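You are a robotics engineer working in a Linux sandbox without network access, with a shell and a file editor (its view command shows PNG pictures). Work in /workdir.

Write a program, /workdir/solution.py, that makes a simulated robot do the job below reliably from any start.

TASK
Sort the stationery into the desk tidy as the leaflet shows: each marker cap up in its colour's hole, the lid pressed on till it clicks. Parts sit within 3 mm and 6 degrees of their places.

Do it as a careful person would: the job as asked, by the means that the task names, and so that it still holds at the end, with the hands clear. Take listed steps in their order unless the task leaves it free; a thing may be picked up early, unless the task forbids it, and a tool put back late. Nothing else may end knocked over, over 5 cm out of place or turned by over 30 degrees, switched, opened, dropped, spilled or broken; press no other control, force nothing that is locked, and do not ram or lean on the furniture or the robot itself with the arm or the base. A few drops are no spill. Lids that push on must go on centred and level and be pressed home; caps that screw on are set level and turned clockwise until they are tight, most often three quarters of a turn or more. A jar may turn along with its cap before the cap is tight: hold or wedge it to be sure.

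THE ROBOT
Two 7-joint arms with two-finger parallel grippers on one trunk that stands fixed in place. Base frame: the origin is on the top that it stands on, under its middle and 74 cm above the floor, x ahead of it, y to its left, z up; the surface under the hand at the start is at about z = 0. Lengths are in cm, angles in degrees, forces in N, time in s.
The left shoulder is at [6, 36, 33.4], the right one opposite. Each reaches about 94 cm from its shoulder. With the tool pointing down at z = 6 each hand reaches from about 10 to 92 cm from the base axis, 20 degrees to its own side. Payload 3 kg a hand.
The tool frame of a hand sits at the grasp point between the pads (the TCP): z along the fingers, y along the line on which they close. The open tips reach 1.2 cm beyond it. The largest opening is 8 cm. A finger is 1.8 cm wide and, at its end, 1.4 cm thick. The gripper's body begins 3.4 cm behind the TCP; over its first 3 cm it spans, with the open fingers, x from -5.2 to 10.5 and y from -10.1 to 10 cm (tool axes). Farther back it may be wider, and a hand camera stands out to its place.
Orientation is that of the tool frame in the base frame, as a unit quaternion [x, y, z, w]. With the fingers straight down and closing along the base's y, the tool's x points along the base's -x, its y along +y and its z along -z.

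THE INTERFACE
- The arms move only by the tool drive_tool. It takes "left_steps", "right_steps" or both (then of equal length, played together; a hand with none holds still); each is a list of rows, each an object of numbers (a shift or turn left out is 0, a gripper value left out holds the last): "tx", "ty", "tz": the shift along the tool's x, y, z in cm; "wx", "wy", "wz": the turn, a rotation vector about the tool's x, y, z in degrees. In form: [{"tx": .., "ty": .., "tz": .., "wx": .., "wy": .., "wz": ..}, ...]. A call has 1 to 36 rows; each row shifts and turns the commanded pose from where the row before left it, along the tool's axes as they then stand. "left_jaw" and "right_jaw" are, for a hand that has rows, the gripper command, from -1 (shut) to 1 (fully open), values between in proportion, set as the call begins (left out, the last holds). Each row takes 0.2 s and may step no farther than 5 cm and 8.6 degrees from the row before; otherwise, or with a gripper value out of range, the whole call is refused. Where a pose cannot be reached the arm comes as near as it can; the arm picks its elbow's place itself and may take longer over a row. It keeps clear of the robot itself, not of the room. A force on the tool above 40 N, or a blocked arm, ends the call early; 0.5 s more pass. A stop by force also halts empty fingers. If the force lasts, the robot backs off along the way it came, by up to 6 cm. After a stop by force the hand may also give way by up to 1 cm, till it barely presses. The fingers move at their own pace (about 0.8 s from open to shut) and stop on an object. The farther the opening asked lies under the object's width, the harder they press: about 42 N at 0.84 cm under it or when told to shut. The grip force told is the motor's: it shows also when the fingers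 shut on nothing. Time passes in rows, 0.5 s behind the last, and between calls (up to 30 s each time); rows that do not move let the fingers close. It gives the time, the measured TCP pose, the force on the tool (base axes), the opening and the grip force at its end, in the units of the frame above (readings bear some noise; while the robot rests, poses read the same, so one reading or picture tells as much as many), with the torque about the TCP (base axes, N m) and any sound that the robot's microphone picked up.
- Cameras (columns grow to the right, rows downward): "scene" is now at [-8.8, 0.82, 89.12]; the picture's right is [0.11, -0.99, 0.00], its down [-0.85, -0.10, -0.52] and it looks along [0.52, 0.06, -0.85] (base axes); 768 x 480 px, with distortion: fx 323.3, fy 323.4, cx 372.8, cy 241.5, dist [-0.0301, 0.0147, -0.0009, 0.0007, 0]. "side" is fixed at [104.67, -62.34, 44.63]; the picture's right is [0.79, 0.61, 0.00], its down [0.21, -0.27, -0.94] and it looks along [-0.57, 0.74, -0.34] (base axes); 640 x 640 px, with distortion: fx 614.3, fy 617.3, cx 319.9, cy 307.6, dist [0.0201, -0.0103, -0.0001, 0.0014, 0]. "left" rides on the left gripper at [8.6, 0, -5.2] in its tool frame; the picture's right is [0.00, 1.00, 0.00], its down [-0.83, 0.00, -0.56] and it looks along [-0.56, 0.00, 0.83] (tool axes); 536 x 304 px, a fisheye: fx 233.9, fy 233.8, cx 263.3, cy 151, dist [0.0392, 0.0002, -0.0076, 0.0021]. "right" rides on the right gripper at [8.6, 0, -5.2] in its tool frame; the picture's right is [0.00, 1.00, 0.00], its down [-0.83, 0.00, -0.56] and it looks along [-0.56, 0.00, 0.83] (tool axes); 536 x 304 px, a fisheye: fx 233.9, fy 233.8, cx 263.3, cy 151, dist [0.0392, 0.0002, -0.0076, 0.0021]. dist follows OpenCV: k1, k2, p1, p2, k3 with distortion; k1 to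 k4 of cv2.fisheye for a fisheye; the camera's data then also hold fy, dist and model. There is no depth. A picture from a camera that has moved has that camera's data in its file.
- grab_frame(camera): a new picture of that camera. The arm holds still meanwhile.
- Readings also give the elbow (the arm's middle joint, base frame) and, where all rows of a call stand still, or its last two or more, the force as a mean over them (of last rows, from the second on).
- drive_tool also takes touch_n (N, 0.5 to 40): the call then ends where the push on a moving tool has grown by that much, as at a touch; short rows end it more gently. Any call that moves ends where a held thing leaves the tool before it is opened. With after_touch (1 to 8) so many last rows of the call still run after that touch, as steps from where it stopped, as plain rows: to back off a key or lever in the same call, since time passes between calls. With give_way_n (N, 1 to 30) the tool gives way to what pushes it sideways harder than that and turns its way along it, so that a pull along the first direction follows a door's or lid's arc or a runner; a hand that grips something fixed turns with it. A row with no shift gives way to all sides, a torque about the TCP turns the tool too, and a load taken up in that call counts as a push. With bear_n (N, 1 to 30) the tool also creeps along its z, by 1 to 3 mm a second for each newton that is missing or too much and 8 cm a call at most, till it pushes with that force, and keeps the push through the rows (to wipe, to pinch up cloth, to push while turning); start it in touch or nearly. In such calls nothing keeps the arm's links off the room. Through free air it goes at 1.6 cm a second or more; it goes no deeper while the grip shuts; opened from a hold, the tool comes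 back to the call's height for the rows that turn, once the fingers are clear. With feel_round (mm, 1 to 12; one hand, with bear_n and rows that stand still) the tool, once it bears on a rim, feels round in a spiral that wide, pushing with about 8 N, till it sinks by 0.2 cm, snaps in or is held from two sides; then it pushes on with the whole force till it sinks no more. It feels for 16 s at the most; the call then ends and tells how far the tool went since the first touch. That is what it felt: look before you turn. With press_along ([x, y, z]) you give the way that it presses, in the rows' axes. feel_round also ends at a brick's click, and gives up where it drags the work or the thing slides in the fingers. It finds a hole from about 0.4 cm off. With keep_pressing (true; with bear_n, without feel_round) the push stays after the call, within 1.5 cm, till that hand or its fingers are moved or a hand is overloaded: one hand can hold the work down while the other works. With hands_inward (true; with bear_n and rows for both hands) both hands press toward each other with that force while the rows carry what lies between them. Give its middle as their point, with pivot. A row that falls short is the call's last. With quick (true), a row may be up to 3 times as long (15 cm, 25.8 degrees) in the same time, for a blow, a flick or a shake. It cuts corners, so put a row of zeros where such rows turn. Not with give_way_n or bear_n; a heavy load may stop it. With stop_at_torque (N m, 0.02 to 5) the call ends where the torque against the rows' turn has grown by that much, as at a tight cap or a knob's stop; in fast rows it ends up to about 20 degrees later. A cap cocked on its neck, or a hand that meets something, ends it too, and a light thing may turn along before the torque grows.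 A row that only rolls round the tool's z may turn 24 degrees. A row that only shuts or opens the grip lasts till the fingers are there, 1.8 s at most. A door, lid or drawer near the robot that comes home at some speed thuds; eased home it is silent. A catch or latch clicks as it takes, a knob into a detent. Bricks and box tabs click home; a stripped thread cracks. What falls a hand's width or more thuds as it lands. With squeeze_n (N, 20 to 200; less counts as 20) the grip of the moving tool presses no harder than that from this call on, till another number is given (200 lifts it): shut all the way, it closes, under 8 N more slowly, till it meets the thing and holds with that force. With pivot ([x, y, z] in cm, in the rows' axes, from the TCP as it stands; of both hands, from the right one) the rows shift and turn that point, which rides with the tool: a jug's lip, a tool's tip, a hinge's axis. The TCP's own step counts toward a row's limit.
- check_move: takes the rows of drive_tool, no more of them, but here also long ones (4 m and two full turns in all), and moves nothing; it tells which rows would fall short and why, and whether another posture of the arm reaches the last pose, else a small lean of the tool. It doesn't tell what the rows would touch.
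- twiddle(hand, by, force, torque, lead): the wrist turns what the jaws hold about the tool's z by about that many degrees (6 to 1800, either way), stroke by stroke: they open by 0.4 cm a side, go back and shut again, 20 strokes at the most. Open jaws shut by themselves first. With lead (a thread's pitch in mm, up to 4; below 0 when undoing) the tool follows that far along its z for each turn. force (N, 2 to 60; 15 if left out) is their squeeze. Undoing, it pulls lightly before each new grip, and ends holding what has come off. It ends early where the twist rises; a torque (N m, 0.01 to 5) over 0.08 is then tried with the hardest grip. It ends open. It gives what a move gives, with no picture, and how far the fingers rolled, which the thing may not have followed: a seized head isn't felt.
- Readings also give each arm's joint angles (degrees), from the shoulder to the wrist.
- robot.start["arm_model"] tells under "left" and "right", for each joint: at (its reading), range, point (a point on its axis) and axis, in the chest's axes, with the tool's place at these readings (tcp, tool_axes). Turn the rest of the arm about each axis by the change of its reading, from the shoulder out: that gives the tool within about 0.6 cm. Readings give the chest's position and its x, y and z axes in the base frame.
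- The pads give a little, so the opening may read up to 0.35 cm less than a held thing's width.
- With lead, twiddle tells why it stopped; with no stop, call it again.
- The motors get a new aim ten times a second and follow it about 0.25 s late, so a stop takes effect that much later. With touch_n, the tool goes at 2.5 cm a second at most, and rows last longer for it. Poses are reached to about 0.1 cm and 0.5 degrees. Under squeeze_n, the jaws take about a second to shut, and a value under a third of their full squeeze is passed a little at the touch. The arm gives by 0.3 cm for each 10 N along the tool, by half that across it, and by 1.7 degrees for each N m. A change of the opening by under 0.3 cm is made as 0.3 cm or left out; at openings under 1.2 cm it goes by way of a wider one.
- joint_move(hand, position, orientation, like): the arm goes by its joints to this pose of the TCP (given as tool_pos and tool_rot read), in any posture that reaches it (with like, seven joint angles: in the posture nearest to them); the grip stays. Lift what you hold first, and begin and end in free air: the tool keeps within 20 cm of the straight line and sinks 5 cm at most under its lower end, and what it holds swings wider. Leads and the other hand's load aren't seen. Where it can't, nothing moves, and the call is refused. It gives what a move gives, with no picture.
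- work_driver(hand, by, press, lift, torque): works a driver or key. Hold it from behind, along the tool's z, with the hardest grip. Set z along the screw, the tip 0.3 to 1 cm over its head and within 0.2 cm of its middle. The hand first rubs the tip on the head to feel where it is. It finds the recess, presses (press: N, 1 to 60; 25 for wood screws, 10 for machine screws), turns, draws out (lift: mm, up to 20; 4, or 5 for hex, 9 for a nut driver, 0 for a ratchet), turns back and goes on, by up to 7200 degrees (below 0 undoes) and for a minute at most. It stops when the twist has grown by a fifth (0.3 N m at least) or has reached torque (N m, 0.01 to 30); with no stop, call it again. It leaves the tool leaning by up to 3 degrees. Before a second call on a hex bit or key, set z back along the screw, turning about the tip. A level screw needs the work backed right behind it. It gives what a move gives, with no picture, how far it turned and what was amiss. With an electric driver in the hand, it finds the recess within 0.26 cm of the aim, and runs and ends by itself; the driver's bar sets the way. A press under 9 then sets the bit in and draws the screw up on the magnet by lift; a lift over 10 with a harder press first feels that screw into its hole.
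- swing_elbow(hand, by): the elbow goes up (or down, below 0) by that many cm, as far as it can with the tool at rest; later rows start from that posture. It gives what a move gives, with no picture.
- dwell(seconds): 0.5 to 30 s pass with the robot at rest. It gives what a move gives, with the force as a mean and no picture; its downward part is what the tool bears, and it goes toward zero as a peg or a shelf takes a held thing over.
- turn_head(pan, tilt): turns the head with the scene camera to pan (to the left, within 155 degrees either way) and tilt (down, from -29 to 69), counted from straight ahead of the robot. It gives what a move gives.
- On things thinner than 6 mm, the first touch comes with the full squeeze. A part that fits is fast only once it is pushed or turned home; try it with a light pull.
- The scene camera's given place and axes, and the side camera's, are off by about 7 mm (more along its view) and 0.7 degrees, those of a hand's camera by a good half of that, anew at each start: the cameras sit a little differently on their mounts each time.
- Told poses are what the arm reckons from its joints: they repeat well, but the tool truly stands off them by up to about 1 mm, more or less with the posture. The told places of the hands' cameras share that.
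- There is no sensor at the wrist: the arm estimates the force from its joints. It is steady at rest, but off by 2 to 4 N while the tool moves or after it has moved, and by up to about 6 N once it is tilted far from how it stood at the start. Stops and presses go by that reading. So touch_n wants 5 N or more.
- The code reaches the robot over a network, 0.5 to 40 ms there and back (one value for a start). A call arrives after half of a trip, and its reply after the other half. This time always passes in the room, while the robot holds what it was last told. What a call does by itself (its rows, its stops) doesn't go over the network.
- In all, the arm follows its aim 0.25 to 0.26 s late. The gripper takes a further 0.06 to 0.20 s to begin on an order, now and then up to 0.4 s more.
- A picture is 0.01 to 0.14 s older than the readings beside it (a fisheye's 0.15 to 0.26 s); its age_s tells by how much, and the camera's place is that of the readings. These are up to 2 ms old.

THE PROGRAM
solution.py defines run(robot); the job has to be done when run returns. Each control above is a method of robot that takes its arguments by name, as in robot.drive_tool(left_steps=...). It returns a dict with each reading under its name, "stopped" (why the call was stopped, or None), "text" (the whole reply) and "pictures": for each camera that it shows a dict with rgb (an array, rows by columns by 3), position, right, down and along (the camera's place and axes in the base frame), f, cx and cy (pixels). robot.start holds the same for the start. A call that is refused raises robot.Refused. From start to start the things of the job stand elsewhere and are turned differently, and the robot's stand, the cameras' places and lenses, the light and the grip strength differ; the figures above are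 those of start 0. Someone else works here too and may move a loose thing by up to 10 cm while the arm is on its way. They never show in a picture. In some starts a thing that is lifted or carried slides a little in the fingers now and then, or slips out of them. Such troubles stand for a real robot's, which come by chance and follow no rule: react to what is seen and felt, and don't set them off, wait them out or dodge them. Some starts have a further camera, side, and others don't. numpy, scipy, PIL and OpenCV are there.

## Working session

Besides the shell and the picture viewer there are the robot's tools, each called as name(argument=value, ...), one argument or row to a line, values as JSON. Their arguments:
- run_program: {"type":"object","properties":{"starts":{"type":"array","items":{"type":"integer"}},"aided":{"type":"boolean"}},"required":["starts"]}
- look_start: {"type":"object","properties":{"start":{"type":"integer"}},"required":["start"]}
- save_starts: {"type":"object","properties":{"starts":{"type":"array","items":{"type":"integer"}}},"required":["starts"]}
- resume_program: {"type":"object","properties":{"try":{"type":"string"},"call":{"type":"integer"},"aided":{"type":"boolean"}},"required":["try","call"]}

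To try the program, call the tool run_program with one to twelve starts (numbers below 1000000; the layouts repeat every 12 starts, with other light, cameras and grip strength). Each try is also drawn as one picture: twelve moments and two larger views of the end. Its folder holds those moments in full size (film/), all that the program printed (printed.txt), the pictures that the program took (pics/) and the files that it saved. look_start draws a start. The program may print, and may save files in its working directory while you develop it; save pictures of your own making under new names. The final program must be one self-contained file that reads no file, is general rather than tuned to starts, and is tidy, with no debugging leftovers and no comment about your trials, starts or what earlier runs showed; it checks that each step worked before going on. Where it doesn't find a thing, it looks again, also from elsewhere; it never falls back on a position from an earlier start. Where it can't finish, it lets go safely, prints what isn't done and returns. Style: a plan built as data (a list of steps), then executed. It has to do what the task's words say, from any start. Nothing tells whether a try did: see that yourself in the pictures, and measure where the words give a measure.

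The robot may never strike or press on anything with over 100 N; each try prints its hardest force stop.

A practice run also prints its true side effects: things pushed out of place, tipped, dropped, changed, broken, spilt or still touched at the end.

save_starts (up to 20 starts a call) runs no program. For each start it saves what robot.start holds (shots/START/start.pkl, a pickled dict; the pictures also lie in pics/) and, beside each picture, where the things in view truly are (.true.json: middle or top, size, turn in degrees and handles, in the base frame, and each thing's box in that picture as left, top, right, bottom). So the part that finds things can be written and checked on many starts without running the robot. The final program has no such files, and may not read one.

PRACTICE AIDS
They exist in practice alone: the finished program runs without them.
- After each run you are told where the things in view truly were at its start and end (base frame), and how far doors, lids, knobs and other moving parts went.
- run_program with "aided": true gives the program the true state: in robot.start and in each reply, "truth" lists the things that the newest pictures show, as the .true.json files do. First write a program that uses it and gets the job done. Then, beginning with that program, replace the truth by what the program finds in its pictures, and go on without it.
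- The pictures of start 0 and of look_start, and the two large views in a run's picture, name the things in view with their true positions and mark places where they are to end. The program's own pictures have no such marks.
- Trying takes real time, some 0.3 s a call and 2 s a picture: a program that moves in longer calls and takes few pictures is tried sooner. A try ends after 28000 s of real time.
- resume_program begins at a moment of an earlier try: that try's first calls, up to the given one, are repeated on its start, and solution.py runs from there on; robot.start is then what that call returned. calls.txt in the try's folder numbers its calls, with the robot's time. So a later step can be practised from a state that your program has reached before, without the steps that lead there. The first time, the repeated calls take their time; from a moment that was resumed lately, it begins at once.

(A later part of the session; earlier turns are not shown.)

```bash
cd /workdir && cat src/30_chain.py src/35_hand.py src/40_plan.py
```

```text
# ---------------------------------------------------------------- the arms


class Chain:
    """The kinematics of one arm."""

    EASY = np.array([0.0, 15.0, 0.0, 105.0, 0.0, 70.0, -45.0])
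    STIFFNESS = np.array([0.4, 0.3, 1.0, 0.1, 0.5, 0.3, 0.05])

    def __init__(self, model, chest, sign):
        self.zero, self.plate = np.array(model["at"], float), -9.0 * sign
        self.low, self.high = np.array(model["range"], float).T
        self.points = apply(chest, model["point"])
        self.axes = unit(model["axis"]) @ chest[:3, :3].T
        self.tool = chest @ frame(Rotation.from_matrix(np.transpose(model["tool_axes"])).as_matrix(), model["tcp"])
        self.postures = {}

    def links(self, joints):
        """How each link has moved from where it stood in the model."""
        T, moved = np.eye(4), []
        for point, axis, angle in zip(self.points, self.axes, np.radians(joints - self.zero)):
            R = cv2.Rodrigues(axis * angle)[0]
            T = T @ frame(R, point - R @ point)
            moved.append(T)
        return np.array(moved)

    def pose(self, joints):
        return self.links(joints)[-1] @ self.tool

    def margin(self, joints):
        return np.minimum(joints - self.low, self.high - joints).min()

    def solve(self, goal, joints, rounds=60):
        """Easy joint angles for a pose of the tool, found from the given ones; None if there are none."""
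        for count in range(rounds):
            links = self.links(joints)
            now = links[-1] @ self.tool
            miss = np.r_[(goal[:3, 3] - now[:3, 3]) / 30, cv2.Rodrigues(goal[:3, :3] @ now[:3, :3].T)[0].ravel()]
            axes = np.einsum("kij,kj->ki", links[:, :3, :3], self.axes)
            points = np.einsum("kij,kj->ki", links[:, :3, :3], self.points) + links[:, :3, 3]
            J = np.c_[np.cross(axes, now[:3, 3] - points) / 30, axes].T
            over = np.maximum(joints - self.high + 25, 0) + np.minimum(joints - self.low - 25, 0)
            pull = -np.radians(self.STIFFNESS * (joints - self.EASY) + 8 * over)
            softness = 1 / (self.STIFFNESS + 8 * (over != 0) + 0.5)
            back = softness[:, None] * J.T @ np.linalg.inv(J * softness @ J.T + 1e-4 * np.eye(6))
            drift = softness * pull - back @ J @ (softness * pull) if count < rounds - 6 else 0 * pull
            if np.abs(miss).max() < 2e-3 and np.abs(drift).max() < 0.01:
                return joints
            step = np.degrees(back @ miss + drift)
            joints = np.clip(joints + step / max(1, np.abs(step).max() / 20), self.low + 2, self.high - 2)
        return None

    def effort(self, joints):
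        """How awkward a posture is: far from the easy one, near a joint's end, stretched, or reaching across the trunk."""
        strain = max(0, 15 - self.margin(joints)) / 3 + max(0, 40 - joints[3]) / 3 + max(0, abs(joints[0]) - 42) / 2.5
        return (self.STIFFNESS * (joints - self.EASY) ** 2).sum() / 1000 + strain

    def posture(self, goal):
        """The easiest joint angles for a pose of the tool; None if it is out of reach."""
        key = goal.round(1).tobytes()
        if key not in self.postures:
            found = [self.solve(goal, np.array([0, 15, 0, 105, roll, 70, spin], float))
                     for roll, spin in ((0, -45), (0, 60), (0, -150), (80, 0), (-80, -45))]
            self.postures[key] = min((joints for joints in found if joints is not None), key=self.effort, default=None)
        return self.postures[key]

    def limbs(self, joints):
        """Points along the thick upper arm, the forearm, the plate at its inner side, and the wrist."""
        links = self.links(joints)
        shoulder, elbow, wrist, flange = (apply(links[k], self.points[k]) for k in (1, 3, 5, 6))
        plate = wrist + self.plate * links[5, :3, :3] @ self.axes[5]
        return np.vstack([np.linspace(shoulder, elbow, 6)[3:] - 3 * Z, np.linspace(elbow, wrist, 6),
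                          np.linspace(plate, (elbow + wrist) / 2, 4), np.linspace(wrist, flange, 3)])
class Trouble(Exception):
    """Something went otherwise than meant; the step looks again and starts over."""


class Hand:
    """One arm with its gripper and its camera."""

    TOUCH = 6

    def __init__(self, robot, side):
        self.robot, self.side, self.sign = robot, side, 1 if side == "left" else -1
        chest = frame(np.transpose(robot.start["chest axes"]), robot.start["chest position"])
        self.chain = Chain(robot.start["arm_model"][side], chest, self.sign)
        self.mount, self.load, self.grasp, self.clicked = np.eye(4), None, None, False
        self.fingers = Thing("fingers", FINGERS, self, np.eye(4))
        self.read(robot.start)
        self.lens = inverse(self.pose) @ View(robot.start["pictures"][side], self).told

    def read(self, reply):
        self.pose = frame(Rotation.from_quat(reply[self.side + "_tool_rot"]).as_matrix(), reply[self.side + "_tool_pos"])
        self.joints = np.array(reply[self.side + "_joint angles"], float)
        self.opening = reply[self.side + "_opening"]

    def call(self, control, **arguments):
        """Use one of the robot's controls. True if it ended at a touch that was asked for."""
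        try:
            reply = control(**arguments)
        except self.robot.Refused as refusal:
            raise Trouble(refusal) from None
        self.read(reply)
        heard = [line for line in reply["text"].splitlines() if line.startswith("heard")]
        self.clicked |= any("snap" in line or "click" in line for line in heard)
        if reply["stopped"] and "as much as was asked" not in reply["stopped"]:
            raise Trouble(reply["stopped"])
        return bool(reply["stopped"])

    def nudge(self, twist):
        self.mount = self.mount @ from_twist(twist)

    def picture(self, drift=shift()):
        return View(self.robot.grab_frame(camera=self.side)["pictures"][self.side], self, drift)

    def drive(self, poses, step=3.0, rest=1, opening=None, **options):
        """Go through poses in straight pieces. True if it ended at a touch that was asked for."""
        rows, at = [], self.pose
        for pose in poses:
            distance, angle = gap(at, pose)
            count = int(max(1, np.ceil(distance / step), np.ceil(angle / 8)))
            for ahead in [blend(at, pose, (k + 1) / count) for k in range(count)]:
                twist, at = to_twist(inverse(at) @ ahead), ahead
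                rows.append(dict(zip(("tx", "ty", "tz", "wx", "wy", "wz"), [*twist[:3].tolist(), *np.degrees(twist[3:]).tolist()])))
        rows += [{"tx": 0.0}] * rest
        if opening is not None:
            options[self.side + "_jaw"] = float(np.clip(opening / 4 - 1, -1, 1))
        return any(self.call(self.robot.drive_tool, **{self.side + "_steps": rows[first:first + 36]}, **options)
                   for first in range(0, len(rows), 36))

    def settle(self, pose):
        for _ in range(5):
            distance, angle = gap(self.pose, pose)
            if distance < 0.04 and angle < 0.3:
                return
            self.drive([pose if angle > 0.3 else frame(self.pose[:3, :3], pose[:3, 3])], step=1.5, rest=2)
        if distance > 0.3 or angle > 1.5:
            raise Trouble("the arm doesn't get to its pose")

    def feel(self, pose, step=0.25):
        """Go slowly toward a pose; True if something was touched on the way."""
        return self.drive([pose], step, rest=2, touch_n=self.TOUCH)

    def jaws(self, opening):
        """Open or shut the fingers; they press hardest on a thin wall, which would else swing in them."""
        squeeze = 40 if self.grasp and 0 < self.grasp.width < 0.25 else 25
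        self.drive([], rest=8 if opening == 0 else 6, opening=opening, squeeze_n=squeeze)

    def holds(self):
        """Whether the fingers stand as far apart as the grasp is wide."""
        return abs(self.opening - self.grasp.width) < np.clip(self.grasp.width / 3, 0.12, 0.4)

    def drop(self):
        """Note that the load is no longer held."""
        thing, self.load = self.load, None
        thing.pose, thing.hand = self.pose @ thing.grip, None

    def back_off(self, opening):
        self.jaws(opening)
        self.drive([self.pose @ shift(z=-2.5)], 0.8, rest=0)
        self.drive([self.pose @ shift(z=-4.5)], 2.0, rest=2)

    def repose(self, pose, joints):
        """Take another posture, high in free air."""
        orientation = Rotation.from_matrix(pose[:3, :3]).as_quat().tolist()
        self.call(self.robot.joint_move, hand=self.side, position=pose[:3, 3].tolist(), orientation=orientation, like=joints.tolist())

    def press(self):
        """Push along the fingers, harder and harder, till something clicks."""
        for force in (20, 30):
            if not self.clicked:
                self.drive([], rest=12, bear_n=force)
        if not self.clicked:
            self.drive([self.pose @ shift(z=1.3)], 0.05, touch_n=36)
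        return self.clicked

    def aim(self, point, yaw, pitch, distance):
        """The pose of the tool that has a point in the middle of the picture."""
        camera = turn(Z, yaw) @ DOWN @ turn(Y, pitch) @ self.lens
        return shift(*(np.asarray(point) - distance * camera[:3, 2] - camera[:3, 3])) @ camera @ inverse(self.lens)
# ---------------------------------------------------------------- the plan


@dataclass(frozen=True, eq=False)
class Grasp:
    pose: np.ndarray     # of the tool, in the thing's frame
    width: float = 0.0   # of the thing between the pads; with none, the shut fingertips are laid on it to slide it
    wide: float = 0.0    # the opening on the way in
    loose: float = 0.0   # the opening that lets go
    cost: float = 0.0
    direct: bool = True  # whether the thing may be set in so, without going to the other hand


@dataclass(frozen=True, eq=False)
class Step:
    stage: int           # steps of one stage may be done in any order
    thing: str
    parent: str          # what it goes into
    place: np.ndarray    # its pose in the parent's frame
    grasps: list
    entries: list        # the ways in that are tried in turn, each a list of poses in the frame of its place
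    depth: float         # how far it has to be raised to be clear of what stands round its place
    fall: float = 0.0    # from how high it may be let go where the hand can't follow it down
    snug: bool = True    # whether its place holds it where it belongs once it is down
    press: bool = False  # whether it is pressed till it clicks
    wary: bool = False   # whether it is looked at from three sides before it is taken
    sights: tuple = (shift(z=-4),)  # from where, in the tool's frame, the hand sees the place past what it holds
    weights: tuple = (1, 1, 1)  # how much an error along each axis counts: less where walls hold it and hide its ends
    recheck: int = 0     # a stage whose things are looked at again after this one


def from_above(places, yaws, *widths, cost=0.0):
    """Grasps with the tool pointing down; at a yaw of 0 it closes along the thing's y."""
    return [Grasp(shift(*place) @ turn(Z, yaw) @ DOWN, *widths, cost=cost + (place is not places[0])) for place in places for yaw in yaws]


def on_face(out, places, yaws):
    """The shut fingertips on the side of a thing that lies flat, to drag it."""
    return [Grasp(turn(Z, yaw) @ shift(out, *place) @ turn(Y, -90) @ turn(Z, roll), cost=2.0 * (place is not places[0]))
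            for place in places for yaw in yaws for roll in QUARTERS]


def all_round(name, places, yaws, *widths, axis=Y, backs=(0, 0.5, 1), tilt=50):
    """Grasps for a fallen thing, from any side and closing along an axis; those up to a tilt from its top can set it in."""
    shape, grasps = SHAPES[name], []
    for place, angle, flip, back in itertools.product(places, np.arange(0, 360, 22.5), (0, 180), backs):
        pose = shift(*place) @ turning(Y, axis) @ turn(Y, angle) @ turn(Z, flip) @ shift(z=-back)
        if all(apart((shape.boxes, shape.hull), hand_body(widths[1]), pose @ shift(z=-out)) > 0.15 for out in (0, 0.3, 0.6, 2, 4)):
            cost = 15 + 1.5 * back + 0.2 * np.linalg.norm(place - shape.middle) + abs(np.sin(np.radians(2 * angle)))
            grasps += [Grasp(turn(Z, yaw) @ pose, *widths, cost, lean(pose @ DOWN) < tilt) for yaw in yaws]
    return grasps


def straight(*offsets):
    """Ways in that go straight down, each this far beside the middle of the place."""
    return [[shift(*offset)] for offset in offsets]


def corner_first(half_x, half_y, depth, corners, beside=0.0):
    """Ways in on which one corner dips in with room to spare and slides out to the walls; then the thing is levelled."""
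    ways = []
    for a, b in corners:
        corner = shift(a * half_x, b * half_y)
        tilt = corner @ turn(Y, 20 * a / half_x) @ turn(X, -20 * b / half_y) @ inverse(corner)
        stops = (-0.3, depth + 0.5, tilt), (-0.3, depth - 0.4, tilt), (0.17, depth - 0.4, tilt), (0.17, depth - 0.4, shift()), (0.07, 0, shift())
        ways.append([shift(beside + a * out, b * out, z) @ pose for out, z, pose in stops])
    return ways


def tail_first(*offsets):
    """Ways in for a marker that may hang askew: its tail goes in beside the middle, then the hole sets it upright."""
    return [[shift(*offset, 9.6), shift(*offset, 7.5), shift(z=6), shift()] for offset in offsets]


def either_side(y, z):
    return shift(0, y, z), shift(0, -y, z)


HALF, QUARTERS, SPINS = (0, 180), (0, 90, 180, 270), np.arange(0, 360, 22.5)
POT = ([grasp for y in (3.63, -3.63) for grasp in from_above([(0, y, 8.0)], HALF, 0.3, 2.6, 1.6)]
       + [grasp for x in (3.63, -3.63) for grasp in from_above([(x, 0, 8.0)], (90, 270), 0.3, 2.6, 1.6)]
       + from_above([(0, 0, 8.0)], QUARTERS, 7.6, 8, 8, cost=4)
       + all_round("pot", [(x, 3.63, 8.3) for x in (0, 1, -1)], QUARTERS, 0.3, 2.6, 1.6)
       + all_round("pot", [(0, 0, 1), (2.7, 0, 3)], QUARTERS, 7.55, 8, 8, tilt=0))
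GRID = (from_above([(0, 0, 3.95)], QUARTERS, 0.93, 3, 2.5) + all_round("grid", [(0, 0, 3.9)], (0, 90), 0.93, 3, 2.5)
        + all_round("grid", [(0, 0, 0.7), (2.4, 0, 0.7)], QUARTERS, 6.5, 7.8, 7.5, tilt=0))
MARKER = ([Grasp(turn(Z, spin) @ frame(np.transpose([Z, X, Y]), (0, -0.4, 11.35)), 1.65, 3.2, 2.2) for spin in SPINS]
          + from_above([(0, 0, 12.9)], SPINS[::2], 1.65, 2.4, 2.2, cost=4) + on_face(2.05, [(0, 6.75), (0, 3), (0, 10.5)], SPINS)
          + all_round("red marker", [(0, 0, 11.35), (0, 0, 12.6)], SPINS[:8], 1.65, 2.4, 2.2, backs=(0.4, 0.75), tilt=95)
          + all_round("red marker", [(0, 0, z) for z in (1, 3, 5, 7, 9)], SPINS[:8], 1.65, 2.4, 2.2, backs=(0.4, 0.75), tilt=0))
CASE = ([grasp for y in (4.475, -4.475) for grasp in from_above([(0, y, 3.5)], HALF, 0.28, 2.4, 1.4)]
        + all_round("case", [(0, 4.475, 3.7)], HALF, 0.28, 2.4, 1.4)
        + all_round("case", [(0, 3.8, 2.3)], HALF, 4.6, 6, 5.6, axis=Z, tilt=0))
DIVIDER = (from_above([(0, 0, 3.5)], (90, 270), 0.2, 1.9, 1.3) + on_face(1.3, [(0, 1.95), (0, 0.8), (0, 3.1), (3, 1.95), (-3, 1.95)], HALF)
           + all_round("first divider", [(0, y, 3.3) for y in (0, 1.5, 2.8)], HALF, 0.2, 1.9, 1.3, axis=X, backs=(0.2, 0.6))
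           + all_round("first divider", [(0, 3.3, 1.95)], HALF, 3.9, 5, 5, axis=Z, backs=(0.5, 1.05), tilt=0))
MEMO = (from_above([(0, 0, 2.05), (0, 1.8, 2.05), (0, -1.8, 2.05)], (90, 270), 5.05, 6.4, 6)
        + from_above([(0, 0, 2.05)], HALF, 7.55, 8, 8, cost=3) + from_above([(0, 0, 2.9)], QUARTERS)
        + all_round("first memo block", [(0, 0, 1), (0, 2.6, 1)], HALF, 5.05, 6, 6, axis=X, backs=(0.5, 1))
        + all_round("first memo block", [(1.8, 2, 0.85), (1.8, -2, 0.85)], HALF, 1.7, 3, 3, axis=Z, backs=[0], tilt=0))
CLIP = (from_above([(0, -2.5, 1.5)], (90, 270), 4.05, 5.4, 5) + from_above([(0, 0, 1.2)], HALF, 7.0, 8, 8, cost=3)
        + from_above([(0, 0.9, 1.75)], HALF) + all_round("pink clip", [(0, -2.5, 0.8)], [0], 4.05, 5, 5, axis=X, backs=(0.5, 0.9)))
LID = from_above([(0, 0, 2.55)], HALF, 1.36, 3.2, 3) + all_round("lid", [(0, 0, 2.3)], [0], 1.36, 3.2, 3)

ROUND = straight((0, 0), (0, 0), (0, 0.2), (0, -0.2), (0.2, 0), (-0.2, 0), *(np.multiply(SIGNS, 0.2)))
INTO_HOLE = ROUND[:2] + tail_first((0, 0.35), (0, -0.35), (0.3, 0), (-0.3, 0), (0, 0.7), (0, -0.7))
INTO_SLOT = straight((0, 0)) + [way for count, beside in enumerate((0, 0.12, -0.12, 0, 0.25, -0.25))
                                for way in corner_first(1, 4.25, 4.2, [(0, (-1) ** count)], beside)]

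PLAN = [
    Step(1, "pot", "base", shift(-11.8, 0, 1.0), POT, corner_first(3.75, 3.75, 0.8, SIGNS), depth=0.8),
    Step(2, "grid", "pot", shift(z=6.8), GRID, ROUND, depth=2.2, snug=False),
    *(Step(3, colour + " marker", "grid", shift(*HOLES[colour], -6.4), MARKER, INTO_HOLE, depth=13.6,
           sights=(shift(z=-10) @ turn(Y, -30),), recheck=3) for colour in ("green", "blue", "red", "black")),
    Step(4, "case", "base", shift(5.2, 0, 1.0), CASE, corner_first(10.2, 4.6, 0.8, SIGNS), depth=0.8, wary=True,
         sights=either_side(7, -4)),
    *(Step(5, name, "case", shift(x, 0, 0.4), DIVIDER, INTO_SLOT, depth=4.2, fall=2.8, wary=True, weights=(1, 0.3, 1))
      for name, x in (("first divider", -3.76), ("second divider", 3.76))),
    Step(6, "first memo block", "case", shift(z=0.4), MEMO, ROUND, depth=4.2, fall=4.3, snug=False),
    Step(7, "second memo block", "case", shift(z=2.1), MEMO, ROUND, depth=2.5, fall=4.0, snug=False),
    Step(8, "pink clip", "case", shift(-6.9, 0, 0.4), CLIP, straight((0.1, -0.1), (0, 0)), depth=4.2, fall=4.8, snug=False),
    Step(8, "green clip", "case", shift(6.9, 0, 0.4), CLIP, ROUND, depth=4.2, fall=4.8, snug=False),
    Step(9, "lid", "case", shift(z=3.8), LID, ROUND, depth=0.8, press=True, sights=either_side(9, -4), recheck=3),
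]

# Where each hand's camera looks at first: x, y from the middle of that hand's half, yaw, pitch, distance.
SURVEY = [(57, 15, 0, 30, 34), (57, 0, 0, 30, 34), (57, -13, 0, 24, 34), (52, -10, 60, 10, 26),
          (51, -6, -85, 28, 25), (36, -12, -170, 0, 30), (46, 6, -170, 0, 28)]
HALVES = {"left": 33.0, "right": -7.0}
```

```bash
cd /workdir && sed -n 1,290p src/50_job.py
```

```text
# ---------------------------------------------------------------- carrying it out

CLOSE = spread(0.1, 0.08, 0.15, 0.15)
HELD = np.r_[0.08, 0.02, 0.05, np.radians([0.7, 0.15, 0.15])]
SLID = np.r_[0.5, 0.02, 0.5, np.radians([0.7, 7, 0.3])]
BACK, AWAY = shift(z=-7), shift(z=-14)
MEETING = 56, 0, 34
HAND_OVER, DRAG = 13, 55  # what it costs to pass a thing to the other hand, and to drag it into the open first
GIVE = 0.07  # by how much a thing that is slid lags behind the fingertips
ROUNDS, ATTEMPTS = 3, 4


class Job:
    def __init__(self, robot):
        self.robot, self.room = robot, Room()
        self.hands = [Hand(robot, side) for side in HALVES]
        self.busy, self.shunned, self.done = self.hands[0], [], set()

    # ------------------------------------------------------------ moving

    def other(self, hand):
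        return self.hands[hand is self.hands[0]]

    def park(self, hand):
        place = shift(57, 3 + 48 * hand.sign, 32) @ DOWN
        if gap(hand.pose, place)[0] > 1:
            self.travel(hand, place)

    def use(self, hand):
        """Make room for a hand: the other one goes aside."""
        self.busy = self.other(hand)
        self.park(self.busy)
        self.busy = hand

    def route(self, hand, goal):
        """The lowest way to a pose that is clear: straight up, over by the joints, straight down."""
        final = hand.chain.posture(goal)
        if final is None:
            raise Trouble("a pose is out of reach")
        load = (hand.load, hand.load.grip) if hand.load else ()
        hull = np.vstack([hand_body(8)[1], *([apply(hand.load.grip, hand.load.shape.hull)] if load else [])])
        ways, (low, top) = [], sorted([hand.pose[2, 3], goal[2, 3]])
        for height in [*np.arange(top, 48, 2.5), *np.arange(top - 2.5, low, -2.5), low]:
            ends = [shift(z=max(0, height - pose[2, 3])) @ pose for pose in (hand.pose, goal)]
            first, last = hand.chain.solve(ends[0], hand.joints, 8), hand.chain.solve(ends[1], final)
            if first is None:
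                first = hand.chain.solve(ends[0], hand.joints)
            if first is None or last is None:
                continue
            postures = np.linspace(first, last, 2 + int(np.abs(last - first).max() / 4))
            poses = [ends[0], *(hand.chain.pose(joints) for joints in postures[1:-1]), ends[1]]
            room = min(min(self.room.clearance(pose, hand.opening, *load), self.room.elbow_room(hand.chain.limbs(joints)) + 1,
                           apply(pose, hull)[:, 2].min() - 4.5) for pose, joints in zip(poses, postures))
            ways.append((room, poses, last))
            if room > 2:
                break
        if not ways:
            raise Trouble("there is no way to a pose")
        return max(ways, key=lambda way: way[0])[1:]

    def travel(self, hand, goal):
        poses, joints = self.route(hand, goal)
        hand.drive(poses[:1], 2.5, rest=0)
        hand.drive(poses[1:-1:2] + poses[-1:], 3.0 if hand.load else 4.0)
        if np.abs(hand.joints - joints).max() > 30 or gap(hand.pose, poses[-1])[0] > 1:
            high = shift(z=max(0, (34 if hand.load else 26) - poses[-1][2, 3])) @ poses[-1]
            hand.drive([shift(z=high[2, 3] - hand.pose[2, 3]) @ hand.pose])
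            hand.repose(high, joints)
        hand.drive([goal], 2.0, rest=2)

    # ------------------------------------------------------------ looking

    def look_from(self, hand, pose, opening):
        self.use(hand)
        self.travel(hand, pose)
        if abs(hand.opening - opening) > 0.3:
            hand.jaws(opening)
        return hand.picture()

    def sweep(self):
        """Pictures of the whole bench: those from straight above, and the others."""
        above, aslant = [], []
        for hand in self.hands:
            for x, y, yaw, pitch, distance in SURVEY:
                pose = hand.aim((x, HALVES[hand.side] + hand.sign * y, 0), hand.sign * yaw, pitch, distance)
                if hand.chain.posture(pose) is not None and not hand.load:
                    (aslant if yaw else above).append(self.look_from(hand, pose, 8))
        return above, aslant

    def circle(self, point, distance=24, pitch=22):
        """Pictures of a place from three sides; the less the pitch, the more aslant."""
        def reluctance(hand):
            return hand.load is not None, abs(HALVES[hand.side] - point[1]) + 4 * self.effort(hand, hand.aim(point, 0, pitch, distance + 4))

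        hand, views = min(self.hands, key=reluctance), []
        for yaw in (0, -80, -160):
            poses = (hand.aim(point, hand.sign * yaw, pitch, distance + more) for more in range(0, 13, 2))
            pose = next((pose for pose in poses if self.room.clearance(pose, 8) > 1 and self.effort(hand, pose) < 10), None)
            if pose is not None:
                views.append(self.look_from(hand, pose, 8))
        if not views:
            raise Trouble("a place can't be looked at")
        return views

    def behold(self, point, top):
        """Close pictures of a place in the tidy from three sides, trued on the tidy after it has been trued on them."""
        views, base = self.circle([*point[:2], top], 17, 22 if top < 8 else 0), self.room["base"]
        with self.room.as_one(base):
            self.room.refine(base, views, spread(0.2, 0.005, 0.05, 0.7))
        for view in views:
            self.room.align(view, self.room.tidy(), CLOSE, CLOSE)
        return views

    def confirm(self, thing, chart):
        """Search a chart for a thing and look from close by where it seems to be; True if it is there."""
        fits = [(SURE, None, thing.shape)]
        for thing.pose, thing.shape in self.room.hunt(thing, chart):
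            views = self.circle(thing.middle, 20)
            self.room.tell_apart(thing, views + chart.views)
            self.room.refine(thing, views, FREE)
            height = thing.middle[2] - apply(thing.shape.rests[0], thing.shape.middle)[2]
            merit = self.room.rest(thing, views, shift(z=min(FLOORS, key=lambda z: abs(z - height))))
            fits.append((merit, thing.pose, thing.shape))
            if merit > PLAIN:
                break
        _, thing.pose, thing.shape = max(fits, key=lambda fit: fit[0])
        return thing.pose is not None

    def find(self, thing, near=None, views=None):
        """Look for a thing: round a place if there is one, else or then all over the bench."""
        if near is not None and self.confirm(thing, Chart.around(views or self.circle([*near[:2], 2]), near)):
            return
        if not self.confirm(thing, Chart(sum(self.sweep(), []), *BEYOND)):
            raise Trouble(f"the {thing.name} isn't to be seen")

    def review(self, point, views):
        """Find anew the tidy and the loose things round a place, where pictures no longer show them as they were."""
        base = self.room["base"]
        with self.room.as_one(base):
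            if self.room.upset(base, views):
                self.room.search(base, Chart.around(views, base.middle), [shift(z=BOARD)], LEVEL)
        for thing in (self.room[step.thing] for step in PLAN):
            loose = thing.pose is not None and not thing.hand and not thing.parent
            if loose and np.linalg.norm(thing.middle[:2] - point[:2]) < 18 and self.room.upset(thing, views):
                before = thing.pose, thing.shape
                thing.pose, thing.shape = next(iter(self.room.hunt(thing, Chart.around(views, thing.middle))), before)

    # ------------------------------------------------------------ choosing

    def seats(self, step):
        """The poses in which a thing is in its place."""
        parent = self.room[step.parent].like(self.room["base"].pose)
        return [parent @ step.place @ spin for spin in self.room[step.thing].shape.spins]

    def seat_like(self, step, pose):
        return min(self.seats(step), key=lambda seat: gap(seat, pose)[1])

    def error(self, step):
        """How far a thing is from its place, and by what angle."""
        thing = self.room[step.thing]
        seat = self.seat_like(step, thing.pose)
        angle = lean(inverse(seat) @ thing.pose) if thing.shape.turns > 4 else gap(seat, thing.pose)[1]
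        return np.linalg.norm(step.weights * (apply(inverse(seat), thing.middle) - thing.shape.middle)), angle

    def headroom(self, step, tool, grasp):
        """How far above a pose the hand has to stay to be clear, shut and opened, and how clear it is on its way down."""
        height, least, skip = step.depth + 1, 5.0, [self.room[step.thing]]
        for lower in np.linspace(height, 0, 1 + int(height / (0.1 if step.fall else 1.0))):
            room = min(self.room.clearance(shift(z=lower) @ tool, opening, skip=skip) for opening in (grasp.width, grasp.loose))
            if room < 0.13:
                break
            height, least = lower, min(least, room)
        return height, least

    def effort(self, hand, tool):
        joints = hand.chain.posture(tool)
        if joints is None or hand.chain.margin(joints) < 4:
            return np.inf
        room = self.room.elbow_room(hand.chain.limbs(joints))
        return hand.chain.effort(joints) + 2 * max(0, 2 - room) + 20 * (room < 0)

    def ways_in(self, step, hand, grasp, grip):
        """What each way of setting a held thing in its place costs, and the seat that it ends in."""
        ways, skip = [], [self.room[step.thing]]
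        for count, seat in enumerate(self.seats(step) if grasp.direct else ()):
            tool = seat @ inverse(grip)
            if self.room.clearance(shift(z=step.fall) @ tool, grasp.loose, skip=skip) > 0 and self.effort(hand, tool) < np.inf:
                height, room = self.headroom(step, tool, grasp)
                if height <= step.fall:
                    ways.append((self.effort(hand, tool) + height + (0 if height else 2 * max(0, 1 - room)), count))
        return ways

    def second_grasp(self, step, giver, held, grip):
        """The best grasp in which the other hand can take a thing over, if there is one, and what setting it in so costs."""
        taker, costs, best = self.other(giver), {}, (np.inf, None, np.inf)
        for grasp in step.grasps:
            if grasp.direct and grasp.width:
                poses = (shift(z=out) @ grip @ grasp.pose @ shift(z=-back) for out, back in ((0, 0), (0, 3), (0, 8), (3, 0), (8, 0)))
                room = min(apart(hand_body(held.loose), hand_body(grasp.wide), pose) for pose in poses)
                if room > 0.8:
                    costs[grasp] = grasp.cost + 3 * max(0, 3 - room) + 2.5 * self.shunned.count((taker, grasp))
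        for grasp in sorted(costs, key=costs.get):
            if costs[grasp] + 5 < best[0]:
                way = self.way_cost(step, taker, grasp)
                best = min(best, (costs[grasp] + way, grasp, way), key=lambda choice: choice[0]) if way < 18 else best
        return best[1:]

    def way_cost(self, step, hand, grasp):
        return min(self.ways_in(step, hand, grasp, inverse(grasp.pose)), default=[np.inf])[0]

    def nearly(self, step):
        return np.less(self.error(step), (1.3, 25)).all()

    def choose(self, step):
        """The hand and the grasp that suit a step best."""
        thing, starts, best = self.room[step.thing], [], (np.inf, None, None)
        floor, drag = min(thing.foot, BOARD) - 0.15, 0 if self.nearly(step) else DRAG
        for grasp in step.grasps:
            tool = thing.pose @ grasp.pose
            if tool[2, 2] < (0.3 if grasp.width else -0.9) and apply(tool, hand_body(grasp.wide)[1])[:, 2].min() > floor:
                further = HAND_OVER * (not grasp.direct) if grasp.width else drag
                starts.append((grasp.cost + 4 * (1 + tool[2, 2]) + further, grasp, tool))
        for least, grasp, tool in sorted(starts, key=lambda start: start[0]):
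            if least > best[0]:
                break
            room = min(self.room.clearance(tool @ shift(z=-back), grasp.wide, skip=[thing]) for back in (0.2, 0.6, 2, 4.5, 7))
            for hand in self.hands if room > 0 else ():
                cost = least + self.effort(hand, tool) + 5 * max(0, 0.8 - room) + 2.5 * self.shunned.count((hand, grasp))
                if grasp.width and cost < best[0]:
                    way, handed = self.way_cost(step, hand, grasp), cost + HAND_OVER * grasp.direct
                    if way == np.inf and handed + 3 < best[0]:
                        cost, way = handed, self.second_grasp(step, hand, grasp, inverse(grasp.pose))[1]
                    cost += way
                best = min(best, (cost, hand, grasp), key=lambda choice: choice[0])
        if best[1] is None:
            raise Trouble(f"there is no way to take the {thing.name} to its place")
        return best[1:]

    def meeting(self, tools):
        """The pose in front of the robot in which both hands reach a thing best; each tool is given in the thing's frame."""
        across = turning(sum(hand.sign * apply(tool, -20 * Z) for hand, tool in tools.items()), Y)
        middle = np.mean([tool[:3, 3] for tool in tools.values()], 0)
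        poses = [shift(*MEETING) @ turn(Y, angle) @ across @ shift(*-middle) for angle in range(0, 360, 20)]
        return min(poses, key=lambda pose: sum(self.effort(hand, pose @ tool @ back) for hand, tool in tools.items() for back in (shift(), AWAY)))

    def vantage(self, hand, tool, sights):
        """Of the poses from which a hand may look, the easiest and clearest; a load held by its side goes out of the way."""
        def cost(sight):
            room = self.room.clearance(tool @ sight, hand.opening, hand.load, hand.load.grip)
            return self.effort(hand, tool @ sight) - room - sight[1, 3] * hand.load.grip[1, 3] / 4

        return tool @ min(sights, key=cost)

    # ------------------------------------------------------------ handling

    def approach(self, step):
        """Bring a hand to where it sees the thing ahead of its fingers; gives the hand and the pose in which it takes it."""
        thing = self.room[step.thing]
        for second_look in range(4):
            if thing.pose is None:
                self.find(thing)
            views = self.circle(thing.middle, 20) if step.wary else []
            hand, grasp = self.choose(step)
            self.use(hand)
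            hand.grasp, middle, before = grasp, thing.middle, thing.pose
            views.append(self.look_from(hand, before @ grasp.pose @ BACK, grasp.wide))
            if grasp.width:
                self.room.search(thing, Chart.around(views, middle, 13), [thing.stand], LEVEL)
                if thing.pose is None or not second_look and self.room.upset(thing, views[-1:]):
                    self.find(thing, middle)
                    continue
            thing.pose = thing.like(before)
            if np.less(gap(before, thing.pose), (0.8, 6)).all():
                return hand, thing.pose @ grasp.pose
        raise Trouble(f"the {thing.name} isn't where it was seen")

    def pick(self, step, hand, tool):
        thing, grasp = self.room[step.thing], hand.grasp
        hand.drive([tool @ shift(z=-2.5)], 2.0)
        hand.settle(tool @ shift(z=-2.5))
        grounded = apply(tool, [0, 0, 1.2])[2] < thing.foot + 0.15
        if hand.feel(tool @ shift(z=0.3 * grounded), 0.3) and thing.middle[2] > thing.foot + 0.3:
            hand.drive([hand.pose @ shift(z=-0.1)])
        short = apply(inverse(hand.pose), tool[:3, 3])[2]
        if short < 0.5:
            hand.jaws(0)
        if short >= 0.5 or not hand.holds():
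            hand.back_off(grasp.wide)
            raise Trouble(f"the fingers didn't get hold of the {thing.name}")
        way = (step.depth + 1.5) * thing.pose[:3, 2] if self.error(step)[0] < 1.5 else 5 * Z
```

```bash
cd /workdir && sed -n 291,560p src/50_job.py
```

```text
        thing.grip = thing.first_grip = shift(z=short) @ inverse(grasp.pose)
        thing.origin = thing.pose
        thing.hand, thing.parent, hand.load = hand, None, thing
        hand.drive([shift(*1.2 * unit(way)) @ hand.pose], 0.4, rest=0)
        hand.drive([shift(*way) @ hand.pose], 1.5)

    def slide(self, step, hand, tool):
        """With the shut fingertips on its top, set right a thing that lies a little off its place, or drag it into the open."""
        thing = self.room[step.thing]
        goal = self.seat_like(step, thing.pose) if self.nearly(step) else self.room.way_out(thing) @ thing.pose
        hand.settle(tool @ shift(z=-1))
        if hand.feel(tool @ shift(z=0.5), 0.1):
            hand.drive([], rest=4, bear_n=7)
            way = goal @ inverse(thing.pose)
            give = shift(*GIVE * unit(apply(way, thing.middle) - thing.middle)[:2])
            hand.drive([give @ way @ hand.pose], max(0.05, gap(goal, thing.pose)[0] / 25), rest=2, bear_n=7)
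            thing.pose = goal
        hand.back_off(0)
        if not self.nearly(step):
            self.find(thing, thing.middle)

    def hand_over(self, step):
        """Pass a thing to the other hand, which takes it so that it can set it in."""
        thing = self.room[step.thing]
        giver, taker = thing.hand, self.other(thing.hand)
        taker.grasp = self.second_grasp(step, giver, giver.grasp, thing.grip)[0]
        if taker.grasp is None:
            self.give_up(giver, "can't be set in as it was held")
        tools = {taker: taker.grasp.pose, giver: inverse(thing.grip)}
        meeting = self.meeting(tools)
        self.use(giver)
        for hand in (giver, taker):
            self.travel(hand, meeting @ tools[hand] @ AWAY)
        giver.drive([meeting @ tools[giver]], 2.0, rest=3)
        tool = giver.pose @ thing.grip @ taker.grasp.pose
        try:
            taker.drive([tool @ shift(z=-3)], 1.5, opening=taker.grasp.wide)
            taker.settle(tool @ shift(z=-3))
            taker.feel(tool, 0.3)
            taker.jaws(0)
            if not taker.holds():
                raise Trouble(f"the other hand didn't get hold of the {thing.name}")
            thing.grip = thing.first_grip = inverse(taker.pose) @ tool @ inverse(taker.grasp.pose)
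            thing.hand, taker.load, giver.load, self.busy = taker, thing, None, taker
        finally:
            empty = self.other(thing.hand)
            empty.back_off(empty.grasp.loose)
            empty.drive([empty.pose @ BACK], 2.0)
        upright = DOWN @ thing.grip
        thing.origin = shift(*apply(thing.origin, thing.shape.middle)[:2], BOARD - apply(upright, thing.shape.hull)[:, 2].min()) @ upright

    def check_grip(self, step, hand, view, bumped):
        """See whether the load sits as it was taken, has sunk by its weight or has swung; one far off is taken anew."""
        thing, fits, down = hand.load, [], -hand.pose[2, :3] * (1, 0, 1)
        firm = HELD * (0.3 if step.wary else 1, 1, 1, 1, 1, 1)
        sunk = firm + np.r_[0.45 * np.abs(down), 0, 0, 0]
        for depth, doubt, handicap in ((0, firm, 0), (0.9, sunk, 0.17), (0, SLID, 0.03 if bumped else 0.28)):
            thing.grip = shift(*depth * down) @ thing.first_grip
            self.room.refine(thing, [view], doubt)
            edges, colours, _ = self.room.support(thing, [view])
            fits.append((edges + 0.3 * colours - handicap, edges, handicap, thing.grip))
        _, edges, handicap, thing.grip = max(fits, key=lambda fit: fit[0])
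        distance, angle = gap(inverse(thing.first_grip), inverse(thing.grip))
        if (edges < 0.4 or distance > 0.8 or angle > 12) and self.lay_loose(thing):
            thing.grip = thing.first_grip
            self.give_up(hand, "doesn't sit in the hand as it should")
        if handicap and not bumped:
            thing.first_grip = thing.grip

    def line_up(self, step, hand, drift, bumped):
        """See how the thing sits in the hand and where its place is; gives the drift of the arm from that place."""
        parent, view = self.room[step.parent], hand.picture(drift)
        self.check_grip(step, hand, view, bumped)
        self.room.align(view, self.room.tidy(), CLOSE, CLOSE)
        edges, _, counts = np.transpose([self.room.support(part, [view]) for part in self.room.tidy()])
        if counts.sum() > 2 * ENOUGH and np.average(edges, weights=counts) < 0.55:
            raise Trouble("the tidy isn't where it was")
        before = parent.pose
        if self.room.support(parent, [view])[2] > ENOUGH:
            self.room.fit({parent: spread(0.03, 0.005, 0.05, 0.2)}, [view], [parent], (3, 2))
        seen, parent.pose = parent.pose, before
        return view.drift @ seen @ inverse(before)

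    def put(self, step):
        thing = self.room[step.thing]
        if not self.ways_in(step, thing.hand, thing.hand.grasp, thing.grip):
            self.hand_over(step)
        hand, hover, thing.shape = thing.hand, shift(z=max(step.depth, step.fall) + 1), SHAPES[thing.name]
        ways = self.ways_in(step, hand, hand.grasp, thing.grip)
        if not ways:
            self.give_up(hand, "can't be set in as it was held")
        seat = self.seats(step)[min(ways)[1]]
        self.use(hand)
        for entry in step.entries:
            self.travel(hand, self.vantage(hand, hover @ seat @ inverse(thing.grip), step.sights))
            drift = shift()
            for _ in range(2):
                drift = self.line_up(step, hand, drift, entry is not step.entries[0])
                tools = [drift @ seat @ pose @ inverse(thing.grip) for pose in entry]
                hand.settle(hover @ tools[-1])
            height, hand.clicked = min(self.headroom(step, seat @ inverse(thing.grip), hand.grasp)[0], step.fall), False
            if self.lower(step, hand, tools, height) and (not step.press or hand.press()):
                hand.drop()
                thing.pose = seat
                return hand.back_off(hand.grasp.loose)
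            hand.drive([hover @ tools[-1]], 1.0, rest=2)
        if self.lay_loose(thing):
            self.give_up(hand, "doesn't go in")
        raise Trouble(f"the {thing.name} doesn't go in")

    def lower(self, step, hand, tools, height):
        """Lower a thing into its place, or to a height above it; False if it is held up."""
        *way, tool = tools
        if way:
            hand.drive(way[:1], 0.5, rest=2)
            if hand.feel(way[1], 0.2):
                return False
            hand.drive(way[2:], 0.15, rest=2)
        if height:
            touched = hand.feel(shift(z=height) @ tool, 0.3)
        else:
            touched = step.depth > 2 and hand.feel(shift(z=1) @ tool, 0.4)
            touched = touched or hand.feel(shift(z=-0.25) @ tool, 0.2)
        return not touched or hand.pose[2, 3] - tool[2, 3] < (height + 0.3 if height else min(0.7, step.depth / 2))

    def lay_loose(self, thing):
        """Whether a thing was taken from the bare board or bench, where it can be laid again."""
        return apply(thing.origin, thing.shape.hull)[:, 2].min() < BOARD + 0.25

    def give_up(self, hand, why):
        """Put the load back, to take it anew."""
        name = hand.load.name
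        self.put_back(hand)
        raise Trouble(f"the {name} {why}")

    def put_back(self, hand):
        """Set the load down where it was taken from."""
        thing = hand.load
        tool = thing.origin @ inverse(thing.grip)
        self.use(hand)
        self.travel(hand, shift(z=3) @ tool)
        self.set_down(hand, shift(z=-0.3) @ tool)

    def set_down(self, hand, tool):
        hand.feel(tool)
        hand.drop()
        hand.back_off(hand.grasp.loose)

    def seated(self, step, views, slack=0.3):
        """Whether the pictures show a thing in its place; one that has room there may lie off it by the slack."""
        thing = self.room[step.thing]
        thing.parent, thing.shape = None, SHAPES[thing.name]
        self.room.refine(thing, views, spread(0.2, 0.2, 1.5, 2))
        merit = self.room.rest(thing, views, self.seats(step)[0], [shift()], 0.15)
        distance, angle = self.error(step)
        if merit < SURE or distance > (0.4 if step.snug else slack) or angle > 4:
            return False
        if step.snug:
            thing.pose = blend(self.seat_like(step, thing.pose), thing.pose, 0.5)
        thing.parent = self.room[step.parent]
        return True

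    def inspect(self, step, slack):
        """Make sure that a thing is in its place; if it isn't, find where it is."""
        thing = self.room[step.thing]
        views = self.behold(thing.middle, apply(thing.pose, thing.shape.hull)[:, 2].max())
        if self.seated(step, views, slack):
            return True
        print(f"{step.thing}: not in its place")
        if self.room.merit(thing, views) < SURE + 0.1 and self.room.refine(thing, views, spread(0.5, 0.5, 5, 6)) < SURE + 0.1:
            self.find(thing, thing.middle, views)
        return False

    def recover(self, step):
        """After a trouble: get the hand clear and look round the place anew, first for what has fallen."""
        hand, thing = self.busy, self.room[step.thing]
        hand.drive([], rest=3)
        lost = hand.load and not hand.holds()
        if lost:
            hand.drop()
            hand.jaws(hand.grasp.loose)
        hand.drive([shift(z=5) @ hand.pose], 1.5)
        if self.room["base"].pose is None:
            return
        near = (self.room["base"] if thing.hand or thing.pose is None else thing).middle
        if lost:
            thing.pose = None
        views = self.circle([*near[:2], 2])
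        found = lost and self.confirm(thing, Chart.around(views, near))
        self.review(near, views)
        if lost and not found:
            self.find(thing, near, views)

    def do(self, step):
        """Carry out one step; True if its thing is seen in its place after it."""
        thing, troubled = self.room[step.thing], False
        for attempt in range(ATTEMPTS + 1):
            try:
                if troubled:
                    self.recover(step)
                troubled = False
                if self.room["base"].pose is None:
                    self.room.survey(*self.sweep())
                if self.room["base"].pose is None:
                    raise Trouble("the base isn't to be seen")
                if not thing.hand:
                    if thing.pose is not None and self.error(step)[0] < 0.5 and self.inspect(step, 0.13 + 0.04 * attempt):
                        return True
                    if attempt == ATTEMPTS:
                        break
                    hand, tool = self.approach(step)
                    (self.pick if hand.grasp.width else self.slide)(step, hand, tool)
                if thing.hand:
                    self.put(step)
            except Trouble as trouble:
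                print(f"{step.thing}: {trouble}")
                self.shunned.append((self.busy, self.busy.grasp))
                troubled = True
        return False

    def complete(self, stage):
        """Carry out the steps of a stage; one that fails is tried again after the others."""
        steps = [step for step in PLAN if step.stage == stage]
        for step in ROUNDS * steps:
            if step not in self.done and self.do(step):
                self.done.add(step)
        return self.done.issuperset(steps)

    def recheck(self, stage):
        """Look again at the things of a stage, and do over what has been upset."""
        steps, views = [step for step in PLAN if step.stage == stage], []
        with contextlib.suppress(Trouble):
            views = self.behold(self.room[steps[0].parent].middle, 14)
        for step in steps:
            before = self.room[step.thing].pose
            if not self.seated(step, views):
                self.room[step.thing].pose = before
                self.done.remove(step)
        return self.complete(stage)

    def finish(self):
        """Let go of what is still held, and take both hands away."""
        for hand in self.hands:
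            with contextlib.suppress(Trouble):
                if hand.load:
                    self.put_back(hand)
            with contextlib.suppress(Trouble):
                if hand.load:
                    self.set_down(hand, shift(z=-hand.pose[2, 3]) @ hand.pose)
            with contextlib.suppress(Trouble):
                self.park(hand)

    def run(self):
        try:
            for stage, earlier in {step.stage: step.recheck for step in PLAN}.items():
                if not self.complete(stage) or earlier and not self.recheck(earlier):
                    break
        finally:
            self.finish()
            left = [step.thing for step in PLAN if step not in self.done]
            print("Not done: " + ", ".join(left) if left else "Everything is in its place.")


def run(robot):
    Job(robot).run()
```

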